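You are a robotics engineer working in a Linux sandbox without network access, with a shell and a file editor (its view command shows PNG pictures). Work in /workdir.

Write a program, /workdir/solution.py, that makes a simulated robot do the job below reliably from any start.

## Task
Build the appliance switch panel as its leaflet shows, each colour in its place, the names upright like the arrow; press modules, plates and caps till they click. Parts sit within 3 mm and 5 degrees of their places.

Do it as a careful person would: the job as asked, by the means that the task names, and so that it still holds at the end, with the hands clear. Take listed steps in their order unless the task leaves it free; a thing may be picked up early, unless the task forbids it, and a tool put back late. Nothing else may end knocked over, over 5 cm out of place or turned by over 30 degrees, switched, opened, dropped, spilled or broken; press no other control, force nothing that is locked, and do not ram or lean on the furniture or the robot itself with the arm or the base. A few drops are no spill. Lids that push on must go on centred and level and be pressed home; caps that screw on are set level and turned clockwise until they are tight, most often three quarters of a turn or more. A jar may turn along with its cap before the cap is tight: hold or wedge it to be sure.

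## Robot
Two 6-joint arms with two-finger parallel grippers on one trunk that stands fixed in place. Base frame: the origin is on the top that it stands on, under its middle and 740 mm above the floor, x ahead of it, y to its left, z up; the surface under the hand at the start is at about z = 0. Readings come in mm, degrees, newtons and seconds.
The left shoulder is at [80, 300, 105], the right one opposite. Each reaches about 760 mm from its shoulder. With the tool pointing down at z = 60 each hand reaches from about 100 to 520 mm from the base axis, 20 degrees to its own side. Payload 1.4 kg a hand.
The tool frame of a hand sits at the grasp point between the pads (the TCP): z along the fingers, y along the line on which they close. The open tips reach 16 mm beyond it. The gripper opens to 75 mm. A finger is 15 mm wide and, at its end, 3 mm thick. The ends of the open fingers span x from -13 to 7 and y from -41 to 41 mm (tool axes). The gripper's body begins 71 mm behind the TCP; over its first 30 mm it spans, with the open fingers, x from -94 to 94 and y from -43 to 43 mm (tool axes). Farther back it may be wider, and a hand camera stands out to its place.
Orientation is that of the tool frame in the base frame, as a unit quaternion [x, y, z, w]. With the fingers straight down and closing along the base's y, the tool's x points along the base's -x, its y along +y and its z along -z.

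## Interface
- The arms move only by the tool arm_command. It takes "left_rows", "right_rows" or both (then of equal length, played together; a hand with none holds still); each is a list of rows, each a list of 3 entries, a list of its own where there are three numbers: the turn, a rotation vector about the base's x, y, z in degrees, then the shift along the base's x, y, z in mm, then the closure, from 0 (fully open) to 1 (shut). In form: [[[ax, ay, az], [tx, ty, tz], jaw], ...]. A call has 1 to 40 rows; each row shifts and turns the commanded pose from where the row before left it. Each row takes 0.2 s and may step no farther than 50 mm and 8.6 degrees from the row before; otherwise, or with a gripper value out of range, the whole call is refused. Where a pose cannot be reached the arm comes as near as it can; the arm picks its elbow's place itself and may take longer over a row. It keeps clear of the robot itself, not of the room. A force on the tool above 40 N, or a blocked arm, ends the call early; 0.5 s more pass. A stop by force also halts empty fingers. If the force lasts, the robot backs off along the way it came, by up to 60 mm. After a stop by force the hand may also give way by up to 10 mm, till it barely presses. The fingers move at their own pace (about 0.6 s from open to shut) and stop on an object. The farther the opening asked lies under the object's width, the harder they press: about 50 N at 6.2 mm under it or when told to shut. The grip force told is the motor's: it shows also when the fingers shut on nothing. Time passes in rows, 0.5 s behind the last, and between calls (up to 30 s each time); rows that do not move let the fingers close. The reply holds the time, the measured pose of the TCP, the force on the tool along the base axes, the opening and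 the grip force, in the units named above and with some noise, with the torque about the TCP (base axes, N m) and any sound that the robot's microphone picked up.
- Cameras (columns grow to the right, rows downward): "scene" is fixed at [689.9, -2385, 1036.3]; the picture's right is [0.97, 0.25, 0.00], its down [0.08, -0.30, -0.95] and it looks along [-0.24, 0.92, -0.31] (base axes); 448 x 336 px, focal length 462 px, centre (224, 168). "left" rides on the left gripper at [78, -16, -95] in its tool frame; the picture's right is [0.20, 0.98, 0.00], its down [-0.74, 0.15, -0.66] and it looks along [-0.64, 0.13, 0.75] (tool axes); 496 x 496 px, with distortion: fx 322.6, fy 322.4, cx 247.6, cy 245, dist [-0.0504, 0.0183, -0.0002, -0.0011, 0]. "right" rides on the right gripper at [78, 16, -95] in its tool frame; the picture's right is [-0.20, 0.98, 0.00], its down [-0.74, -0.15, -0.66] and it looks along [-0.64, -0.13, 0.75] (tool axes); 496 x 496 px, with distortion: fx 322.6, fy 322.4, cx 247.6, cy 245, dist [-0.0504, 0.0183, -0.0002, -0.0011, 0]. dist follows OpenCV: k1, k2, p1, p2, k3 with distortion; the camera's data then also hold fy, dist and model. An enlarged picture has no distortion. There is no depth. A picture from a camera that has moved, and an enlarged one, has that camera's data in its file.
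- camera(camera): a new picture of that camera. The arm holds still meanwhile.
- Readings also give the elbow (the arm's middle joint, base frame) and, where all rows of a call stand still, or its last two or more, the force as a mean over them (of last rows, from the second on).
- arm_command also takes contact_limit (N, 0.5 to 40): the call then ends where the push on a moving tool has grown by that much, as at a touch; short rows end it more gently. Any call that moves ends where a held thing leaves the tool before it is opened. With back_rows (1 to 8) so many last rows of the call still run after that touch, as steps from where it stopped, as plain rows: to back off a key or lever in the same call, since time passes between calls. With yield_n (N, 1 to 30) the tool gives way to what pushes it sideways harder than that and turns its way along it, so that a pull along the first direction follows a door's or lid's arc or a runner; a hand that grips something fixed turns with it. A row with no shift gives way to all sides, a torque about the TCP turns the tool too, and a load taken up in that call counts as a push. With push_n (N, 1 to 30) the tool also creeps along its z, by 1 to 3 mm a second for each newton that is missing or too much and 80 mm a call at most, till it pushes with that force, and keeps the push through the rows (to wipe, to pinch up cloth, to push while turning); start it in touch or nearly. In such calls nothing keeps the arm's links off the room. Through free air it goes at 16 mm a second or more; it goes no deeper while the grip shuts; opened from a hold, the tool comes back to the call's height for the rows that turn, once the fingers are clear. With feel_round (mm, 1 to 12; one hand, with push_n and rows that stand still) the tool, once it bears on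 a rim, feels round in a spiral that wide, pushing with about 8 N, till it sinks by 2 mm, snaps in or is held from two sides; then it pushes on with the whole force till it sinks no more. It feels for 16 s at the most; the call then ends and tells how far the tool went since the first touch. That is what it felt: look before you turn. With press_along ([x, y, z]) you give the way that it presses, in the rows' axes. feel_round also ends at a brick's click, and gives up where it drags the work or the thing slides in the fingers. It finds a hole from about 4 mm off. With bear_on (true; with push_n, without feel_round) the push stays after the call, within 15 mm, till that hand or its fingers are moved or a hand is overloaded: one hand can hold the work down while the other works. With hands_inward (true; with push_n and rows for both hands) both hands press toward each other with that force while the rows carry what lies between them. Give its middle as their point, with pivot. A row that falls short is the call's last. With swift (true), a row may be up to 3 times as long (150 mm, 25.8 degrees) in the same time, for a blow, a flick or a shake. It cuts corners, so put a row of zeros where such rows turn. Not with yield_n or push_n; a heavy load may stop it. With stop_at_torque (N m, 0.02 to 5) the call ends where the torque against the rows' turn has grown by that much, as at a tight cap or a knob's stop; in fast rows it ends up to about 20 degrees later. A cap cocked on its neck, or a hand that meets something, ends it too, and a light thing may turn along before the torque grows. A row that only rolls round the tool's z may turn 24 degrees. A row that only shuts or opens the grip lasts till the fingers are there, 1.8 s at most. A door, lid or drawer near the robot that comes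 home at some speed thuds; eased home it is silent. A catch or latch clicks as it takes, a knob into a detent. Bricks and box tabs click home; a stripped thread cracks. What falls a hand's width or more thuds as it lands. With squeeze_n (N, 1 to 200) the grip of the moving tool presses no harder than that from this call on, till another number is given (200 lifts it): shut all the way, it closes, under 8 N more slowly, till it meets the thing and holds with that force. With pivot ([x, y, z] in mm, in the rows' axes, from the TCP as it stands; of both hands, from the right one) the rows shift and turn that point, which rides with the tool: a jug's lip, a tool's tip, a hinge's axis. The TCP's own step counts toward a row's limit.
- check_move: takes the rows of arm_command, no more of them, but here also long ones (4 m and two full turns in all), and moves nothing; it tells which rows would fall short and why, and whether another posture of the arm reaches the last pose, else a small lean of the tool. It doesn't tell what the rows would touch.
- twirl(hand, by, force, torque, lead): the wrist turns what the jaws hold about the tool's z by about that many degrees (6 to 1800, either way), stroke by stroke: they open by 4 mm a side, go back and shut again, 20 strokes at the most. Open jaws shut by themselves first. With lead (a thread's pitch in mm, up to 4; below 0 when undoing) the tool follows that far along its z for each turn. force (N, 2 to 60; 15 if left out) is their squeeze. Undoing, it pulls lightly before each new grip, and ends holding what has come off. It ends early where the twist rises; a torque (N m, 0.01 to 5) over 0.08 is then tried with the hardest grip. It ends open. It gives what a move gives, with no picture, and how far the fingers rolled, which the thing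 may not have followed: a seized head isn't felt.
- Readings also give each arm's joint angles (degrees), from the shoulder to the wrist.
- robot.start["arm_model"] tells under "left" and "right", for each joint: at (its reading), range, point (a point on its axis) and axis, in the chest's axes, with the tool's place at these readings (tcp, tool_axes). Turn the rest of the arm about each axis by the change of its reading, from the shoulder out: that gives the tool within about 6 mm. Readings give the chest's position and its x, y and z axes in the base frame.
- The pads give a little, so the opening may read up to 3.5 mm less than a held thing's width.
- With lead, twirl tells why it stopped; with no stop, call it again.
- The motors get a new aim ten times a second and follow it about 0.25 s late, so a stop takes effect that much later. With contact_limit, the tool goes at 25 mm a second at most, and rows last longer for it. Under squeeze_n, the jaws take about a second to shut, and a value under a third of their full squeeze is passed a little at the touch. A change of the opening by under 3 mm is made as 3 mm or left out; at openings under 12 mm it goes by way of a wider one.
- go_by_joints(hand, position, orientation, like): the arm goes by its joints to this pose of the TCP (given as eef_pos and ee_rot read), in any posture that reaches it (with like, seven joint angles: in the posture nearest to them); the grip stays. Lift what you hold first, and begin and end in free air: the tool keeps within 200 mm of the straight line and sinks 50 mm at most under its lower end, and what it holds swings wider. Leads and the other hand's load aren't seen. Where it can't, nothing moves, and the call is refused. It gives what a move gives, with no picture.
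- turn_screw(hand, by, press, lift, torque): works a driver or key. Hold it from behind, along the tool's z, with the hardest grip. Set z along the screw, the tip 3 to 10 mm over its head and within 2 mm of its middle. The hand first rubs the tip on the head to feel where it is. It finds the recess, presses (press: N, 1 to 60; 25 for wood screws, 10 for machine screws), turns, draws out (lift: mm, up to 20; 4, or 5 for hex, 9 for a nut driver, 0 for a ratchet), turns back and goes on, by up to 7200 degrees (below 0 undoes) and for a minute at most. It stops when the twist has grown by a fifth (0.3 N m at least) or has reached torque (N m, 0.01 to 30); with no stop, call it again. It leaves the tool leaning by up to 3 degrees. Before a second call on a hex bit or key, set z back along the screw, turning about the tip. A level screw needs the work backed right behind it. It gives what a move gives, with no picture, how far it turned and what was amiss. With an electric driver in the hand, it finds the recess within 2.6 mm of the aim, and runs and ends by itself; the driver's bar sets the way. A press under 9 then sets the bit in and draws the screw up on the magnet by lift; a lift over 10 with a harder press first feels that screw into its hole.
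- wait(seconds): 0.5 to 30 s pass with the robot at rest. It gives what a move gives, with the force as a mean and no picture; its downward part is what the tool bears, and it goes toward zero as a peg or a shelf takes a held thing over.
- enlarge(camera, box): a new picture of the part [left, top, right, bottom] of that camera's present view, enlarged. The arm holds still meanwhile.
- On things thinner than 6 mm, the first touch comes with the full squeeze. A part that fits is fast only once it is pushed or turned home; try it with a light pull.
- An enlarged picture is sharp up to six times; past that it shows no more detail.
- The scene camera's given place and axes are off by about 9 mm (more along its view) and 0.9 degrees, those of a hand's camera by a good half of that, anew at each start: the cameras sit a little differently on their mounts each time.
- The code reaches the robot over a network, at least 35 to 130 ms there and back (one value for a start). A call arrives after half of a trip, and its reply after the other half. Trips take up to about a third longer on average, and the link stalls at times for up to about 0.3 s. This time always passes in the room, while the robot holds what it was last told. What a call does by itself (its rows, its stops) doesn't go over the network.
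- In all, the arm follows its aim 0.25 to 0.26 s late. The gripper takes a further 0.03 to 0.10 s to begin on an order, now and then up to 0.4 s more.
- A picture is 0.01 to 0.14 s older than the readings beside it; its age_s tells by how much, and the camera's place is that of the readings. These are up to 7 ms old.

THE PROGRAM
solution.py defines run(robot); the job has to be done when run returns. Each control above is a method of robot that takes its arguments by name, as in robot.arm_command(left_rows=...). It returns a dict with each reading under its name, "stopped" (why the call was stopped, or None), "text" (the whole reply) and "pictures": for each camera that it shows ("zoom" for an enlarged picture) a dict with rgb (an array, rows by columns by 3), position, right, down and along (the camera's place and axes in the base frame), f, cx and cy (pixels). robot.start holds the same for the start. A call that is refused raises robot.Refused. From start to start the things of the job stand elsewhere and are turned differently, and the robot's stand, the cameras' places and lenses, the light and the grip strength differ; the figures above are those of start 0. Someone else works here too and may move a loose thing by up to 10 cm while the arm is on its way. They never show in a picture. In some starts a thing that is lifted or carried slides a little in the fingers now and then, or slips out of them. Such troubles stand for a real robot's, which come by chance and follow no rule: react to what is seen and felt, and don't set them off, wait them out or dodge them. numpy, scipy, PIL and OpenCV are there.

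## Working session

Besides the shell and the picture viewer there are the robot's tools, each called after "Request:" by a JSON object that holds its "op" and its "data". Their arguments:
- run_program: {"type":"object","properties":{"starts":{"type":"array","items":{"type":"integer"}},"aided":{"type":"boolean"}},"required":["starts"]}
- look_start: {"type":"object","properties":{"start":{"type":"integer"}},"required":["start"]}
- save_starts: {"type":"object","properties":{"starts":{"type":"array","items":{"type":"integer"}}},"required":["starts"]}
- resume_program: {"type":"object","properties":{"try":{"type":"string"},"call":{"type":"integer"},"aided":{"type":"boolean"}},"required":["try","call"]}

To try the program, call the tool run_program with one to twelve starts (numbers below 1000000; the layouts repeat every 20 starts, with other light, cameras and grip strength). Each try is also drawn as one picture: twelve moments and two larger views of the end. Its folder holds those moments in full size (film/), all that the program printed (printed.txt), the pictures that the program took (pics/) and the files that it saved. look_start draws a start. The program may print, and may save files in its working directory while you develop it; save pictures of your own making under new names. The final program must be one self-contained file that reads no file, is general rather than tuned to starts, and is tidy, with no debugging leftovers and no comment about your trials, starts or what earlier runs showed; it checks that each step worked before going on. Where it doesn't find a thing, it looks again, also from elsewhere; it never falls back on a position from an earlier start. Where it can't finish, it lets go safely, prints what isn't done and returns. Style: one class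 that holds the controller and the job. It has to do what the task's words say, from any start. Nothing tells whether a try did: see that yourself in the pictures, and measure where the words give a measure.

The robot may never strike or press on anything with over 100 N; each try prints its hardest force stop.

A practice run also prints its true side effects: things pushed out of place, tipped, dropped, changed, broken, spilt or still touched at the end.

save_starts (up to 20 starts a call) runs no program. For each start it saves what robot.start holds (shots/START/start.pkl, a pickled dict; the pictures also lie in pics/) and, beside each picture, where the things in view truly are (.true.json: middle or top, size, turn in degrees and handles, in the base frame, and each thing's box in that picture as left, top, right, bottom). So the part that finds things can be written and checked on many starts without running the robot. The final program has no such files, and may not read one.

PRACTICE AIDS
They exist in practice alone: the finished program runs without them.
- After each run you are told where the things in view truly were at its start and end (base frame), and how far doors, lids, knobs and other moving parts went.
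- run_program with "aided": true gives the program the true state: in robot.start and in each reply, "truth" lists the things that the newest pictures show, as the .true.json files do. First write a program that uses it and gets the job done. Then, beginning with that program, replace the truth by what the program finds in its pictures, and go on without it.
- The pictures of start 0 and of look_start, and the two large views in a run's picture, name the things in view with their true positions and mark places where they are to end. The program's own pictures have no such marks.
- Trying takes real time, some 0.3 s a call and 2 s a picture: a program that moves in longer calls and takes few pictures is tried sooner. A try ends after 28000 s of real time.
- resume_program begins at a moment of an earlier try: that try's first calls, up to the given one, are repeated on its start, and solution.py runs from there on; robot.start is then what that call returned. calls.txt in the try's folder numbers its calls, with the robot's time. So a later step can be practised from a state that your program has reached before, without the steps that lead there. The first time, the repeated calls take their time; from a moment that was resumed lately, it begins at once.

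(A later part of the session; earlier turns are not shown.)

```bash
cd /workdir && cat dev/p2_arm.py
```

```text
class PanelBuilder:
    """The right arm's controller and the job."""

    def __init__(self, robot):
        self.robot = robot
        self.reply = robot.start
        self.clicked = False

        model = robot.start["arm_model"]["right"]
        self.joint_numbers = [k for k, axis in enumerate(model["axis"]) if np.any(axis)]
        chest = pose(squared(np.array(robot.start["chest axes"]).T), robot.start["chest position"])
        axes = np.array(model["axis"], float)[self.joint_numbers] @ chest[:3, :3].T
        self.joint_axes = axes / np.linalg.norm(axes, axis=1, keepdims=True)
        self.joint_points = carry(chest, np.array(model["point"])[self.joint_numbers])
        self.joint_zero = np.array(model["at"], float)[self.joint_numbers]
        self.joint_range = np.array(model["range"], float)[self.joint_numbers]
        self.tool_zero = chest @ pose(squared(np.array(model["tool_axes"]).T), model["tcp"])

        self.joints = self.read_joints()        # as read
        self.bias = np.zeros(6)                 # true angles less the read ones, over all postures
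        self.offsets = np.zeros(6)              # the same in the last picture
        self.sightings = []                     # postures, and the tool's pose as seen in them
        self.aim = self.forward(self.joints)    # the commanded pose, base frame
        self.lag = np.tile(FRICTION, (2, 1))    # the friction as learnt, each way
        self.jaw = 0.0

        self.kit = np.eye(4)                    # the kit in the base frame
        self.view = make_view(robot.start["pictures"]["right"])
        self.mount = inverse(self.read_tool()) @ self.view.read     # the camera in the tool's frame
        self.balance = np.ones(3)               # takes out the camera's colour cast
        self.things = [new_thing("board", np.eye(4)), new_thing("panel", np.eye(4))]
        self.steps = []
        self.held, self.grip = None, None       # the part in the hand, and its pose in the tool's frame
        self.grip_share = 0.0                   # how well its edges were last seen
        self.grip_width = 0.0

    # ------------------------------------------------------------------ kinematics

    def read_tool(self):
        return pose(Rotation.from_quat(self.reply["right_ee_rot"]).as_matrix(), self.reply["right_eef_pos"])

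    def read_joints(self):
        """The joint angles, made finer than they are told by the tool's pose."""
        angles = np.array(self.reply["right_joint angles"], float)[self.joint_numbers]
        tool, rates = self.forward(angles), self.jacobian(angles)
        weights = np.r_[[10.0] * 3, [14.0] * 3]
        system = np.vstack([rates * weights[:, None], 14 * np.eye(6)])
        wanted = np.r_[gap(tool, self.read_tool()) * weights, np.zeros(6)]
        return angles + np.linalg.lstsq(system, wanted, rcond=None)[0]

    def links(self, angles):
        """The motion of each link from the model's posture, from the shoulder out."""
        turns = Rotation.from_rotvec(self.joint_axes * (angles - self.joint_zero)[:, None], degrees=True).as_matrix()
        steps = [pose(turn, point - turn @ point) for turn, point in zip(turns, self.joint_points)]
        return list(itertools.accumulate(steps, np.matmul))

    def forward(self, angles):
        return self.links(angles)[-1] @ self.tool_zero

    def jacobian(self, angles, point=None):
        """The shift of a point on the tool (the TCP by default) and the turn for a degree of each joint."""
        links = self.links(angles)
        point = (links[-1] @ self.tool_zero)[:3, 3] if point is None else point
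        axes = np.array([link[:3, :3] @ axis for link, axis in zip(links, self.joint_axes)])
        places = np.array([carry(link, place) for link, place in zip(links, self.joint_points)])
        return np.c_[np.radians(np.cross(axes, point - places)), axes].T

    def solve(self, goal, angles):
        """The joint angles near the given ones for a tool pose in the base frame, or None."""
        angles = np.array(angles, float)
        for _ in range(40):
            error = gap(self.forward(angles), goal)
            if np.abs(error).max() < 0.005:
                return angles
            rates = self.jacobian(angles)
            step = np.linalg.solve(rates.T @ rates + 1e-4 * np.eye(6), rates.T @ error)
            angles += step / max(1.0, np.abs(step).max() / 20)
            angles[2] = max(angles[2], 15.0)
        return None

    def posture(self, tool, margin=1.5):
        """The readings at which the tool truly has this pose, or None if the arm can't take it."""
        goal = self.kit @ tool
        bearing = np.degrees(np.arctan2(*(goal[:2, 3] - self.joint_points[0, :2])[::-1]))
        roll = (bearing - heading(goal)) % 360 - 180
        angles = self.solve(goal, (bearing, 20, 85, 65, 90, roll))
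        if angles is None:
            return None
        angles -= self.offsets
        inside = (angles > self.joint_range[:, 0] + margin) & (angles < self.joint_range[:, 1] - margin)
        return angles if inside.all() and angles[2] > 20 + 2.5 * margin else None

    def easy_posture(self, tool):
        """Like posture, but the tool leans outward as far as it must to get to its place."""
        outward = inverse(self.kit)[:3, :3] @ np.r_[(self.kit @ tool)[:2, 3] - self.joint_points[0, :2], 0]
        hinge = np.cross(outward, (0, 0, 1)) / np.linalg.norm(outward)
        for tilt in range(0, 61, 2):
            angles = self.posture(moved(tool, np.r_[0, 0, 0, hinge * tilt]), 3)
            if angles is not None:
                return angles
        raise RuntimeError("a place is out of the arm's reach")

    def learn(self, tool):
        """Takes in the tool's pose as seen. Each new posture refines the kit's place and the joints' bias."""
        if all(np.linalg.norm((angles - self.joints) * POSTURE_SCALE) > 8 for angles, _ in self.sightings):
            self.sightings.append((self.joints, tool))
            weights, priors = np.array([1, 1, 1, 3, 3, 3.0]), np.r_[0.7, 0.7, 0.7, 0.3, 0.3, 0.3, 0, 0, 0.05, 1, 1, 0]
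            for _ in range(3):
                rates, errors = [np.diag(priors)], [-priors * np.r_[self.bias, to_twist(
                    self.kit @ spin("z", -heading(self.kit)))]]
                for angles, seen in self.sightings:
                    kit_rates = np.eye(6)
                    kit_rates[:3, 3:] = np.radians(np.cross(np.eye(3), self.kit[:3, :3] @ seen[:3, 3])).T
                    rates.append(np.c_[self.jacobian(angles + self.bias), -kit_rates] * weights[:, None])
                    errors.append(gap(self.forward(angles + self.bias), self.kit @ seen) * weights)
                step = np.linalg.lstsq(np.vstack(rates), np.concatenate(errors), rcond=None)[0]
                self.bias, self.kit = self.bias + step[:6], moved(self.kit, step[6:])
        angles = self.solve(self.kit @ tool, self.joints + self.bias)
        self.offsets = self.bias if angles is None else angles - self.joints

    def tool_at(self, angles):
        return inverse(self.kit) @ self.forward(angles + self.offsets)

    def rates_at(self, point):
        """The shift of a point that rides with the tool, and the turn, for a degree of each joint."""
        rates = self.jacobian(self.joints + self.offsets, carry(self.kit, point))
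        return np.kron(np.eye(2), self.kit[:3, :3].T) @ rates

    @property
    def tool(self):
        return self.tool_at(self.joints)

    @property
    def opening(self):
        return self.reply["right_gripper_width"]

    # ------------------------------------------------------------------ motion

    def take_reply(self, reply):
        self.reply = reply
        self.joints = self.read_joints()
        self.clicked |= any(line.startswith("heard") and ("snap" in line or "click" in line)
                            for line in reply["text"].splitlines())

    def play(self, postures, **options):
        """Commands one posture a row, putting in more rows where a step would be too long."""
        rows = []
        for angles in postures:
            goal = self.forward(angles)
            step = gap(self.aim, goal)
            count = int(max(np.linalg.norm(step[:3]) / 45, np.linalg.norm(step[3:]) / 8)) + 1
            rows += [[(step[3:] / count).tolist(), (step[:3] / count).tolist(), self.jaw]] * count
            self.aim = goal
        for first in range(0, len(rows), 40):
            self.take_reply(self.robot.arm_command(right_rows=rows[first:first + 40], **options))
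            short = self.reply["stopped"] or "out of reach" in self.reply["text"]
            if short:
                self.regain_aim()
            if self.held and self.opening < self.grip_width - 3:
                raise LookupError("it slipped out of the fingers")
            if short:
                return False
        return True

    def regain_aim(self):
        """Sets the command to where the arm has got to, after a call that fell short."""
        self.aim = self.forward(self.joints)
        if not self.reply["stopped"]:
            try:
                self.take_reply(self.robot.go_by_joints(
                    hand="right", position=self.aim[:3, 3].tolist(), like=list(self.reply["right_joint angles"]),
                    orientation=Rotation.from_matrix(self.aim[:3, :3]).as_quat().tolist()))
            except self.robot.Refused:
                pass

    def lead(self, step):
        """What the command has to add to a step of the joints to overcome their friction."""
        return np.where(step > 0, self.lag[0], -self.lag[1]) * (step != 0)

    def follow(self, postures, pace=25.0):
        """Goes through the postures at so many mm a row, with the joints' friction made up for."""
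        path = [self.joints]
        for goal in postures:
            start, step = path[-1], gap(self.forward(path[-1]), self.forward(goal))
            count = int(max(np.linalg.norm(step[:3]) / pace, np.abs(goal - start).max() / 7)) + 1
            path += [start + (goal - start) * k / count for k in range(1, count + 1)]
        aims = []
        for before, angles in zip(path, path[1:]):
            step = angles - before
            aims.append(angles + 0.7 * self.lead(step) * np.minimum(np.abs(step) / 0.15, 1))
        return self.play(aims + [aims[-1], path[-1]])

    def straight(self, tool, pace=12.0):
        """Moves the tool along a straight line to a pose."""
        start = self.tool
        step = gap(start, tool)
        count = int(np.linalg.norm(step[:3]) / 12) + 1
        stops = [moved(start, step * k / count) for k in range(1, count + 1)]
        postures = [self.posture(stop) for stop in stops]
        return self.follow([self.easy_posture(stop) if angles is None else angles
                            for stop, angles in zip(stops, postures)], pace)

    def raised(self, tool):
        """The tool's pose, lifted until the fingers and what they hold pass over everything on the board."""
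        tops = [carry(thing.pose, thing.shape.corners)[:, 2].max() for thing in self.things if thing is not self.held]
        low = carry(tool, carry(self.grip, self.held.shape.corners) if self.held else [(0, 0, FINGER_TIP)])
        return shift(z=max(0.0, max(tops, default=0.0) + 24 - low[:, 2].min())) @ tool

    def travel(self, tool):
        """Rises clear of everything and swings across to a pose, or to above it if it lies lower."""
        start, end = self.raised(self.tool), self.raised(tool)
        if start[2, 3] > self.tool[2, 3] + 3:
            self.straight(start, 25.0)
        self.offsets, self.lag = self.bias, (self.lag + FRICTION) / 2
        first, last, across = self.joints, self.easy_posture(end), []
        for share in np.linspace(0, 1, int(np.abs(last - first).max() / 6) + 2)[1:-1]:
            between = self.tool_at(first + share * (last - first))
            between[2, 3] = (1 - share) * start[2, 3] + share * end[2, 3]
            across.append(self.easy_posture(self.raised(between)))
        return self.follow(across + [last], 30.0)

    def lowered(self, point, drop):
        """The posture in which the shoulder alone has lowered a point that rides with the tool."""
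        return self.joints - np.eye(6)[1] * drop / self.rates_at(point)[2, 1]

    def sink(self, point, drop):
        """Lowers a point by the shoulder alone: the other joints stick, so that it keeps its line."""
        step = self.lowered(point, drop) - self.joints
        count, lead = int(abs(step[1]) / 0.3) + 1, 0.85 * FRICTION * np.sign(step)
        self.play([self.joints + step * k / count + lead for k in range(1, count + 1)] + [self.joints + step + lead])

    def push(self, point, force):
        """Presses straight down at a point, by commanding each joint past its place by its share of the force."""
        return self.play([self.joints - force * np.degrees(self.rates_at(point)[2]) / STIFFNESS] * 4)

    def can_reach(self, angles):
        """Whether the arm keeps clear of the robot's own body in a posture."""
        step = gap(self.aim, self.forward(angles))
        reply = self.robot.check_move(right_rows=[[step[3:].tolist(), step[:3].tolist(), self.jaw]])
        return "robot's body" not in reply["text"]

    def nudge(self, point, error, tolerance):
        """Lessens the error of a point on the tool with a short pulse of a few joints.

        A joint sticks and then slips by a scattered amount, so only the joints move whose gain
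        outweighs their scatter. The pulses' strength is learnt from how far they went.
        """
        rates = self.rates_at(point) / tolerance[:, None]
        wanted, best, step = error / tolerance, np.inf, np.zeros(6)
        for moving in itertools.product((False, True), repeat=6):
            used = rates[:, moving]
            sizes = (used ** 2).sum(0)
            part = np.linalg.solve(used.T @ used + np.diag(0.005 * sizes + 1e-6), used.T @ wanted)
            scatter = np.minimum(0.05 + 0.35 * np.abs(part), 0.16)
            cost = ((wanted - used @ part) ** 2).sum() + 0.6 * (sizes * scatter ** 2).sum()
            if any(moving) and cost < best:
                best, step = cost, np.zeros(6)
                step[list(moving)] = part
        before = self.joints
        self.play([before + step + self.lead(step)] * 2 + [before + step] * 2)
        short = np.abs(step) - (self.joints - before) * np.sign(step)
        for k in np.nonzero(step)[0]:
            stuck = short[k] > 0.8 * abs(step[k])
            change = max(0.12, 0.5 * short[k]) if stuck else 0.5 * short[k]
            way = int(step[k] < 0)
            self.lag[way, k] = np.clip(self.lag[way, k] + np.clip(change, -0.25, 0.25), 0.1, 2 * FRICTION[k])

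    def set_opening(self, opening, **options):
        self.jaw = float(np.clip(1 - opening / FULL_OPENING, 0, 1))
        self.play([self.joints] * (6 if options else 3), **options)
```

```bash
cd /workdir && cat dev/p3_see.py
```

```text
    # ------------------------------------------------------------------ seeing

    def in_sight(self, view, points, things=(), far=430.0):
        """Which points lie in a view with nothing before them: not the hand, the known things or the given ones."""
        seen = carry(inverse(view.camera), points)
        pixels = project(view, seen)
        clear = (seen[:, 2] > 30) & (seen[:, 2] < far) & (pixels > 5).all(1) & (pixels < view.size - 6).all(1)
        hiders = {id(thing): (thing.shape, thing.pose) for thing in (*self.things, *things)}
        for shape, place in [(gripper_shape(self.opening), view.camera @ inverse(self.mount)), *hiders.values()]:
            back = inverse(place)
            clear[clear] = ~hidden_by(shape, carry(back, view.camera[:3, 3]), carry(back, points[clear]))
        return clear

    def visible_edges(self, view, things):
        """The edge points of things that nothing hides in a view, and their directions."""
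        parts = []
        for thing in things:
            sharp, drawn, ways = edge_points(thing.shape, carry(inverse(thing.pose), view.camera[:3, 3]))
            parts.append(np.c_[carry(thing.pose, sharp), carry(thing.pose, drawn), ways @ thing.pose[:3, :3].T])
        edges = np.vstack(parts)
        edges = edges[self.in_sight(view, edges[:, :3], things)]
        return edges[:, 3:6], edges[:, 6:]

    def colours_at(self, view, thing, points):
        """The colours of those points of a thing's surface that a view shows."""
        points = carry(thing.pose, points)
        points = points[self.in_sight(view, points, [thing])]
        return sample(view.smooth, project(view, carry(inverse(view.camera), points))) if len(points) else np.zeros((0, 3))

    def calibrate_mount(self, view):
        """Finds the camera's true place on the hand, and its colour cast, from the grey fingers in a picture."""
        _, points, ways = edge_points(gripper_shape(self.opening), self.mount[:3, 3])
        told = inverse(self.mount)
        fits = [fit_from_afar(view, points, ways, shift(z=depth) @ told, (7, 7, 7, 0.4, 0.4, 0.4), 40, 2)
                for depth in (-14, -7, 0, 7, 14)]
        fitted, share = max(fits, key=lambda found: found[1])
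        if share > 0.6:
            self.mount = inverse(fitted)
            pads = [(x, side * (self.opening / 2 + y), z) for side in (-1, 1)
                    for x, y, z in ((6, 4, -5), (6, 5, -15), (6, 8, -25), (6, 10, -35), (-10, 0, -10), (-15, 1, -20))]
            grey = np.median(sample(np.float32(view.rgb), project(view, carry(fitted, pads))), axis=0) + 4
            self.balance = grey.mean() / grey
        return share > 0.6

    def take_view(self):
        self.view = make_view(self.robot.camera(camera="right")["pictures"]["right"], self.balance)
        self.view.camera = self.tool @ self.mount
        if self.held:
            self.held.pose = self.tool @ self.grip
        return self.view

    def fit_camera(self, view, things, reach, spread):
        """The camera's pose from the things in a view, and the share of their edges that agrees."""
        pivot = view.camera @ inverse(self.mount)
        points, ways = self.visible_edges(view, things)
        fitted, share = fit_from_afar(view, carry(inverse(pivot), points), ways @ pivot[:3, :3],
                                      inverse(self.mount), spread, reach)
        return pivot @ inverse(fitted), share if len(points) > 60 else 0.0

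    def look(self, without=None, settled=False):
        """Takes a picture and learns from it where the hand truly is."""
        view = self.take_view()
        things = [thing for thing in self.things if thing is not self.held and thing is not without]
        searches = ((4, (1, 1, 1, 0.4, 0.4, 0.4)), (16, (3, 3, 3, 1, 1, 1)), (44, (8, 8, 8, 3, 3, 3)))
        for reach, spread in searches[0 if settled else 1:]:
            camera, view.share = self.fit_camera(view, things, reach, spread)
            if view.share > 0.55:
                break
        if view.share < 0.45:
            return False
        view.camera = camera
        self.learn(camera @ inverse(self.mount))
        if self.held:
            self.held.pose = self.tool @ self.grip
        return True

    def fit_thing(self, thing, spread, reach=0, view=None):
        """A thing's pose in a view, within reach of where it is believed to be, and the share of edges that agrees."""
        view = view or self.view
        points, ways = self.visible_edges(view, [thing])
        points, ways = carry(inverse(thing.pose), points), ways @ thing.pose[:3, :3]
        expected = inverse(view.camera) @ thing.pose
        if reach:
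            pixels = min(60, round(reach * view.focal[0] / max(expected[2, 3], 50)))
            fitted, share = fit_from_afar(view, points, ways, expected, spread, pixels)
        else:
            fitted, share = fit_edges(view, points, ways, expected, expected, spread, (4, 3, 2, 2))
        return view.camera @ fitted, share * min(1.0, len(points) / 40)

    def enlarged(self, box):
        view = make_view(self.robot.enlarge(camera="right", box=box)["pictures"]["zoom"], self.balance)
        view.camera = self.view.camera
        return view

    def close_up(self, thing):
        """An enlarged picture of a thing in the last view, or that view itself if the thing fills much of it."""
        pixels = project(self.view, carry(inverse(self.view.camera) @ thing.pose, thing.shape.corners))
        low, high = pixels.min(0), pixels.max(0)
        side = int(max((high - low).max() + 40, 90))
        if side > 260:
            return self.view
        left, top = np.clip((low + high - side) / 2, 0, self.view.size - side).astype(int).tolist()
        return self.enlarged([left, top, left + side, top + side])

    def refit(self, thing, reach=0, view=None):
        """Brings the place of a thing that stands on something up to date. Tells whether it was seen."""
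        view = view or (self.close_up(thing) if thing.kind in ("fuse", "cap") else self.view)
        place, share = self.fit_thing(thing, ON_LEVEL, reach, view)
        self.note("refit", thing.kind, gap(thing.pose, place), share, quiet=share > 0.62)
        if share > 0.55:
            thing.pose = place
        return share > 0.55

    def refit_held(self):
        """Finds the held part's pose in the fingers, where it may have slid or swung. Tells whether it was seen."""
        thing, tool, view = self.held, self.tool, self.close_up(self.held)
        place, share = self.fit_thing(thing, (1, 1, 0.3, 2, 2, 2), 2, view)
        if share < self.grip_share - 0.1:
            tips, options = tool @ shift(z=FINGER_TIP - 2), [(place, share + 0.05)]
            for swing in range(-48, 49, 8):
                thing.pose = tips @ spin("y", swing) @ inverse(tips) @ tool @ self.grip
                options.append(self.fit_thing(thing, (4, 4, 4, 5, 5, 5), 8, view))
            thing.pose = max(options, key=lambda found: found[1])[0]
            place, share = self.fit_thing(thing, (2, 2, 2, 3, 3, 3), 0, view)
        self.note("held", gap(tool @ self.grip, place), share, self.grip_share, self.opening,
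                  quiet=share > 0.6 and np.abs(gap(tool @ self.grip, place) / (1, 1, 1, 2, 2, 2)).max() < 0.9)
        if share > 0.5:
            self.grip, self.grip_share = inverse(tool) @ place, share
        thing.pose = tool @ self.grip
        return share > 0.5

    def bearing(self, point):
        """The heading from the shoulder to a point."""
        away = np.subtract(point[:2], carry(inverse(self.kit), self.joint_points[0])[:2])
        return np.degrees(np.arctan2(away[1], away[0]))

    def lookout(self, target, distance, turn=0.0):
        """The tool's pose from which a point lies in the clear part of the picture, or None."""
        for _, pitch, share in sorted((pitch + 90 * abs(1 - share), pitch, share) for pitch in range(0, 61, 3)
                                      for share in (0.7, 0.8, 0.9, 1.0, 1.2, 1.5)):
            aim = self.mount[:3, 3] + share * distance * np.array([-0.36, -0.07, 0.93])
            tool = shift(*target) @ pointing_down(self.bearing(target), pitch) @ spin("z", -turn) @ shift(*-aim)
            if self.posture(self.raised(tool), 4) is not None:
                return self.raised(tool)
        return None
```

```bash
cd /workdir && cat dev/p4_find.py && cat dev/p5_job.py && cat dev/debug.py
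```

```text
    # ------------------------------------------------------------------ finding

    def find_kit(self):
        """Looks round the shoulder until the panel is seen, and takes the kit's frame from it."""
        calibrated = self.calibrate_mount(self.view)
        self.straight(shift(z=50) @ self.tool, 25.0)
        for reach, turn in itertools.product((300, 420), (0, -45, 45, -90)):
            self.kit, self.sightings = np.eye(4), []
            self.travel(self.lookout(self.joint_points[0] * (1, 1, 0) + carry(spin("z", turn), (reach, 0, 30)), 320))
            calibrated = calibrated or self.calibrate_mount(self.take_view())
            view = self.take_view()
            read, fits = view.camera, []
            for kit in guess_kits(view):
                view.camera = inverse(kit) @ read
                view.camera = self.fit_camera(view, self.things[:2], 44, (15, 15, 15, 4, 4, 4))[0]
                fits.append(self.fit_camera(view, self.things[:2], 8, (3, 3, 3, 1, 1, 1)))
            view.camera, share = max(fits, key=lambda found: found[1], default=(read, 0.0))
            if share > 0.65:
                self.kit = read @ inverse(view.camera)
                self.learn(view.camera @ inverse(self.mount))
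                return
        raise RuntimeError("the panel was not found")

    def look_at(self, point, distance=290.0):
        """Takes the hand to where it sees a point, and looks. Tells whether that worked."""
        tool = self.lookout((*point[:2], 20.0), distance)
        if tool is not None:
            self.travel(tool)
        return tool is not None and self.look()

    def read_labels(self):
        """The fuses' colours, from the labels on the panel."""
        for point in ((0, -20), (0, -80), (40, -60), (-40, -60)):
            if self.look_at(point):
                labels = [self.colours_at(self.view, self.things[1], grid(x + np.arange(-9, 10), LABEL_ROW + np.arange(-5, 6), TILE_TOP))
                          for x in WINDOWS]
                if min(len(label) for label in labels) > 120:
                    self.note("labels", [np.mean(colour_names(label) == "red").round(2) for label in labels])
                    return ["red" if np.mean(colour_names(label) == "red") > 0.12 else "black" for label in labels]
        raise RuntimeError("the labels could not be read")

    def read_leaflet(self):
        """The switches' order, from the leaflet's pictures. The hand looks for them from over the panel."""
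        for yaw, pitch in itertools.product((90, 60, 120, 30, 150), (40, 28)):
            self.travel(shift(0, -20, 190) @ pointing_down(yaw, pitch))
            self.look()
            for left in (0, 236, 118):
                order = switch_order(self.enlarged([left, 30, left + 260, 290]))
                if order:
                    return order
        raise RuntimeError("the leaflet could not be read")

    def stands_free(self, thing):
        """Whether a thing's pose can be: it rests on something, and is inside nothing."""
        edges, cores = carry(thing.pose, thing.shape.edges[:, :3]), carry(thing.pose, thing.shape.cores)
        feet = edges[edges[:, 2] < edges[:, 2].min() + 1.0] - (0, 0, 2.5)

        def depth(points):
            return -min(distance_to(other.shape, carry(inverse(other.pose), points)) for other in self.things)

        return depth(edges) < 2.5 and depth(cores) < 0 and (feet[:, 2].min() < 0 or depth(feet) > 0)

    def inspect(self, thing):
        """Checks a supposed part in a close picture, and reads its colour and which way round it is."""
        view = self.close_up(thing)
        if not self.refit(thing, 2, view):
            return False
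        if thing.kind == "fuse":
            angles = np.radians(np.arange(0, 360, 15))
            patch = [(3.1 * np.cos(a), 3.1 * np.sin(a), z) for a in angles for z in (13, 15, 17)]
        elif thing.kind in ("frame", "plate"):
            patch = grid(np.arange(-68, 69, 4), (-21, 21), thing.shape.corners[:, 2].max())
        else:
            patch = grid((-4, 0, 4), (-4, 0, 4) if thing.kind == "cap" else (-12, -9, 9, 12), thing.shape.corners[:, 2].max())
        colours = self.colours_at(view, thing, patch)
        if len(colours) < 5:
            return False
        colour = np.median(colours, axis=0)
        name, light = str(colour_names(colour)), colour.mean() / np.median(self.view.light - 25)
        self.note("inspect", thing.kind, thing.pose[:3, 3].round(), name, colour.round(), light, quiet=True)
        if thing.kind == "fuse":
            thing.colour = "red" if name == "red" else "black"
        if thing.kind == "switch":
            thing.colour = name
            return name in SWITCH_COLOURS and self.read_name(thing, view)
        return name != "wood" or thing.kind in ("fuse", "plate")

    def read_name(self, thing, view):
        """Turns a switch's pose so that its name is upright: the name is on the lower half of the rocker."""
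        lettering = []
        for side in (-1, 1):
            colours = self.colours_at(view, thing, grid(np.arange(-7, 7.1, 0.5), side * np.arange(4.5, 10, 0.5), MODULE_HIGH + 0.4))
            if len(colours) < 150:
                return False
            lettering.append(np.log(colours + 4).std(0).max())
        self.note("name", thing.colour, np.array(lettering), quiet=lettering[0] > 3 * lettering[1])
        if lettering[1] > lettering[0]:
            thing.pose = thing.pose @ spin("z", 180)
        return max(lettering) > 2 * min(lettering)

    def missing(self, kinds):
        return [kind for kind in kinds if sum(thing.kind == kind for thing in self.things) < KINDS[kind].count]

    def sight(self, kinds, centre, levels):
        """Adds the missing parts that the last view shows round a point, standing at one of the levels."""
        found = []
        for kind in self.missing(kinds):
            if kind == "fuse":
                holes = [shift(*hole, RACK_SEAT) for hole in RACK_HOLES if np.linalg.norm(np.subtract(hole, centre)) < 140]
                found += [(0.0, new_thing(kind, hole)) for hole in holes]
                continue
            yaws = {"frame": range(0, 180, 4), "plate": range(0, 180, 4), "cap": (0,)}.get(kind, range(0, 180, 10))
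            for level in levels:
                for place, score in scan(self.view, SHAPES[kind], [shift(z=level) @ spin("z", yaw) for yaw in yaws], centre, 170, 8):
                    thing = new_thing(kind, place)
                    thing.pose, share = self.fit_thing(thing, ON_LEVEL, 3)
                    if share > 0.5 and self.stands_free(thing):
                        self.note("seen", kind, to_twist(thing.pose).round(), score, share, quiet=True)
                        found.append((share, thing))
        for _, thing in sorted(found, key=lambda entry: -entry[0]):
            taken = any(np.linalg.norm(other.pose[:3, 3] - thing.pose[:3, 3]) < 8 for other in self.things[2:])
            if self.missing([thing.kind]) and not taken and (thing.kind == "fuse" or self.stands_free(thing)) and self.inspect(thing):
                self.things.append(thing)
                self.note("found", thing.kind, thing.colour, to_twist(thing.pose).round(), quiet=not self.steps)

    def search(self, kinds, near=None):
        """Looks for the missing parts of some kinds: round a point if one is given, then all over the board and round it."""
        stations, levels = STATIONS, (BOARD_TOP, RAIL_TOP)
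        if near is not None:
            stations = [near[:2]] + sorted(STATIONS, key=lambda point: np.linalg.norm(near[:2] - point))
            levels += (0.0, TILE_TOP)
        for centre in stations:
            if self.missing(kinds) and self.look_at(centre):
                self.overlay("search")
                self.sight(kinds, centre, levels)


    # ------------------------------------------------------------------ planning

    def room(self, tool, opening, without):
        """How near the hand comes to the table or to anything but the given thing."""
        points = carry(tool, hand_points(opening))
        return min([points[:, 2].min()] + [distance_to(thing.shape, carry(inverse(thing.pose), points))
                                           for thing in self.things if thing is not without])

    def spare(self, tool, width, without):
        """How much wider than a part the fingers can open round it, or 0 if they don't fit at all."""
        for spare, margin in ((16, 3.0), (12, 2.5), (8, 1.5), (4, 0.2)):
            if self.room(tool, width + spare, without) > margin:
                return spare
        return 0

    def choose_grasp(self, thing, goal):
        """The best way to hold a part so that it can be both taken and put in its place, or None."""
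        kind, options = KINDS[thing.kind], []
        for (yaw, width, low), pitch in itertools.product(kind.holds, range(-10, 36, 5)):
            tips = low + FINGER_HALF * abs(np.sin(np.radians(pitch)))
            grasp = shift(z=tips) @ pointing_down(yaw, pitch) @ shift(z=-FINGER_TIP)
            taking = self.posture(thing.pose @ grasp, 4)
            if taking is None or self.posture(shift(z=12) @ thing.pose @ grasp, 2) is None:
                continue
            for turn in kind.turns:
                place = goal @ spin("z", turn)
                turned = abs(heading(inverse(thing.pose) @ place))
                putting = self.posture(shift(z=kind.rim + 6) @ place @ grasp, 4) if turned < 20 else None
                if putting is not None:
                    cost = abs(pitch - 2) + 0.08 * (abs(taking[5]) + abs(putting[5])) - 0.5 * width + 0.3 * turned
                    options.append((cost, len(options), grasp, width, place, taking))
        for _, _, grasp, width, place, taking in sorted(options):
            spare = self.spare(thing.pose @ grasp, width, thing)
            if spare and self.room(shift(z=1.5) @ place @ grasp, width + 3, thing) > 0.2 and self.can_reach(taking + (0, 0, 2, 2, 0, 0)):
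                return SimpleNamespace(grasp=grasp, width=width, spare=spare, place=place)
        return None

    # ------------------------------------------------------------------ handling

    def align(self, measure, tolerance, tries, good_enough=1.6):
        """Nudges the arm until a pose that rides with the tool meets its goal.

        measure takes a picture and gives both poses, or None if it can't tell.
        """
        tolerance = np.array(tolerance, float)
        for attempt in range(tries + 1):
            poses = measure(attempt > 0)
            if poses is None:
                return False
            error = gap(*poses)
            self.trace(attempt, error)
            if np.abs(error / tolerance).max() < 1 + (good_enough - 1) * attempt / tries:
                return True
            if attempt < tries:
                self.nudge(poses[0][:3, 3], error, tolerance)
        return False

    def take(self, thing, plan):
        """Closes the fingers on a part and lifts it. Tells whether it came along."""
        tips = shift(z=FINGER_TIP)
        over = carry(thing.pose, thing.shape.corners)[:, 2].max() + 12 - (thing.pose @ plan.grasp @ tips)[2, 3]

        def measure(settled, rise):
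            if not (self.look(thing, settled) and (settled or self.refit(thing, 6))):
                return None
            goal = shift(z=rise) @ thing.pose @ plan.grasp
            return self.tool @ tips, (self.tool_at(self.easy_posture(goal)) if rise else goal) @ tips

        self.jaw = 1 - min(plan.width + plan.spare, FULL_OPENING) / FULL_OPENING
        self.travel(thing.pose @ plan.grasp)
        if measure(False, over) is None:
            return False
        self.straight(shift(z=over) @ thing.pose @ plan.grasp, 20.0)
        side = min(2.0, plan.spare / 6)
        if not self.align(lambda settled: measure(settled, over), (side, side, 4, 2.5, 2.5, 2), 12):
            return False
        self.straight(shift(z=1.5) @ thing.pose @ plan.grasp, 8.0)
        if not self.align(lambda settled: measure(settled, 0), (1.2, 1.2, 0.8, 2, 2, 2), 16, 2.0):
            return False
        self.overlay("pregrasp")
        self.set_opening(0, squeeze_n=KINDS[thing.kind].squeeze)
        self.look(thing)
        place, self.grip_share = self.fit_thing(thing, (2, 2, 0.15, 1, 1, 2), 4, self.close_up(thing))
        self.note("closed", self.opening, self.reply["right_grasp_force"], gap(thing.pose, place), self.grip_share)
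        if not -3.5 < self.opening - plan.width < 1.5 or self.grip_share < 0.5:
            self.set_opening(plan.width + plan.spare)
            return False
        thing.pose, self.held, self.grip = place, thing, inverse(self.tool) @ place
        self.overlay("closed")
        self.straight(shift(z=16) @ self.tool, 4.0)
        self.look()
        return self.refit_held()

    def enter(self, place):
        """Brings the held part over its place and lowers it past the rim. Tells whether it went in."""
        thing, kind = self.held, KINDS[self.held.kind]
        at_rim = shift(z=kind.rim) @ place

        def measure(settled):
            if not self.look(settled=settled):
                return None
            landed = self.tool_at(self.lowered(thing.pose[:3, 3], thing.pose[2, 3] - at_rim[2, 3])) @ self.grip
            landed[2, 3] = thing.pose[2, 3]
            return landed, shift(z=4) @ at_rim

        self.straight(shift(z=6) @ at_rim @ inverse(self.grip), 10.0)
        self.look()
        self.refit_held()
        self.align(measure, (1.5, 1.5, 1.5, 0.8, 0.8, max(0.8, kind.fit[5])), 6)
        if not self.align(measure, kind.fit, 30, 2.0):
            return False
        self.refit_held()
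        self.overlay("hover")
        self.sink(thing.pose[:3, 3], thing.pose[2, 3] - at_rim[2, 3] + 6)
        self.state("sunk")
        self.overlay("sunk")
        return thing.pose[2, 3] < at_rim[2, 3] - 2.5

    def press_home(self, place):
        thing, kind = self.held, KINDS[self.held.kind]
        self.clicked = False
        if thing.pose[2, 3] > place[2, 3] + (kind.catch or 0) + 2:
            self.straight(shift(z=(kind.catch or 0) - 1) @ place @ inverse(self.grip), 3.0)
            self.state("down")
        for force in range(6, 37, 4) if kind.catch else ():
            self.push(carry(self.tool, (0, 0, FINGER_TIP)), force)
            self.state(f"press {force}")
            if self.clicked:
                self.push(carry(self.tool, (0, 0, FINGER_TIP)), force)
                self.state(f"press {force}")
                break
        self.overlay("pressed")

    def let_go(self, width):
        thing = self.held
        thing.pose, self.held = self.tool @ self.grip, None
        self.play([self.joints] * 2)
        self.set_opening(width + max(3.5, min(12, self.spare(shift(z=4) @ self.tool, width, thing))))
        self.sink(self.tool[:3, 3], -8)
        self.straight(shift(z=18) @ self.tool)


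import time,pickle
np.set_printoptions(precision=2,suppress=True,linewidth=220)
class Spy:
    n=0;last_move=0
    def __init__(s,r): s.r=r
    def __getattr__(s,k):
        f=getattr(s.r,k)
        if k in('start','Refused'): return f
        def g(**a):
            s.n+=1;d=f(**a)
            if k=='arm_command': s.last_move=s.n
            x=[l for l in d['text'].split('\n') if not l.startswith(('left_','right_','chest','clock','right joints allow','stops so far','stopped in'))]
            if k in('camera','enlarge','check_move'): x=[l for l in x if 'heard' in l]
            if x or d.get('stopped'): print('   !!',s.n,k,d.get('clock'),d.get('stopped'),x)
            return d
        return g
class Dev(PanelBuilder):
    goal=None
    @property
    def nc(self): return self.robot.n
    @classmethod
    def restore(cls,robot,path,call):
        b=cls.__new__(cls);d=pickle.load(open('/workdir/runs/'+path,'rb'));d.pop('nc',0);b.__dict__.update(d);b.robot=Spy(robot);b.robot.n=call;b.reply=robot.start
        for t in b.things: t.shape=SHAPES[t.kind]
        return b
    def __init__(self,robot): super().__init__(Spy(robot))
    def note(self,*a,quiet=False):
        line=' '.join(str(round(float(x),2) if isinstance(x,(float,np.floating)) else x) for x in (self.nc,)+a)
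        open('log.txt','a').write(line+'\n')
        if self.verbose or not quiet: print('  ',line)
    def trace(self, attempt, error):
        self.last=(attempt,error,round(self.view.share,2))
        if self.verbose: print("     al",*self.last)
    verbose=False
    def align(self,*a,**k):
        r=super().align(*a,**k);print('      align',r,*getattr(self,'last',()));return r
    def state(self,tag):
        self.look();t=self.held;r=self.reply
        if t is None: self.note(tag,'tip',(self.tool@shift(z=16))[:3,3],'F',r.get('right_mean force'));return
        place,share=self.fit_thing(t,(2,2,2,2,2,2),3)
        self.note(tag,'off goal',gap(self.goal,t.pose),'fit',gap(self.goal,place),share,'F',r.get('right_mean force'),self.opening)
    def overlay(self,name,view=None,k=2):
        v=view or self.view;im=cv2.resize(v.rgb[...,::-1],None,fx=k,fy=k,interpolation=cv2.INTER_CUBIC)
        for things,c in (([t for t in self.things if t is not self.held],(0,255,0)),([self.held] if self.held else [],(255,0,255))):
            if things:
                P,_=self.visible_edges(v,things)
                for x,y in ((project(v,carry(inverse(v.camera),P))+.5)*k).astype(int): im[y-1:y+1,x]=c
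        cv2.imwrite(f'o{self.nc:04d}_{name}.jpg',im[::-1,::-1],[1,92])
    def nominal(self):
        self.kit=shift(357,-279,0)@spin('z',-45)
        def a(k,p,c=None): t=new_thing(k,p);t.colour=c;self.things.append(t)
        for y in (4,90): a('frame',shift(-285,y,20));a('plate',shift(285,y,20))
        for k in range(4):
            a('holder',shift(-160-60*k,-85,12));a('switch',shift(160+60*k,-85,12),('yellow','blue','red','green')[k])
            a('cap',shift(163.4,-22+43*k,12));a('fuse',shift(*RACK_HOLES[k],15.2),('black','red','red','black')[k])
    def dump(self,name):
        pickle.dump({k:v for k,v in self.__dict__.items() if k not in('robot','reply','view')},open(f'state_{self.robot.last_move:04d}_{name}.pkl','wb'))
    def zoom(self,point,half,name):
        cam=self.tool@self.mount;c=project(self.view,carry(inverse(cam),point))
        box=[int(c[0]-half),int(c[1]-half),int(c[0]+half),int(c[1]+half)]
        v=make_view(self.robot.enlarge(camera='right',box=box)['pictures']['zoom']);v.camera=cam
        self.overlay(name,v);cv2.imwrite(f'z{self.nc:04d}_{name}.png',v.rgb[::-1,::-1,::-1]);
        pickle.dump(dict(rgb=v.rgb,focal=v.focal,centre=v.centre,read=v.read,camera=cam,mount=self.mount,grip=self.grip,opening=self.opening),open(f'v{self.nc:04d}_{name}.pkl','wb'))
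        return v
```

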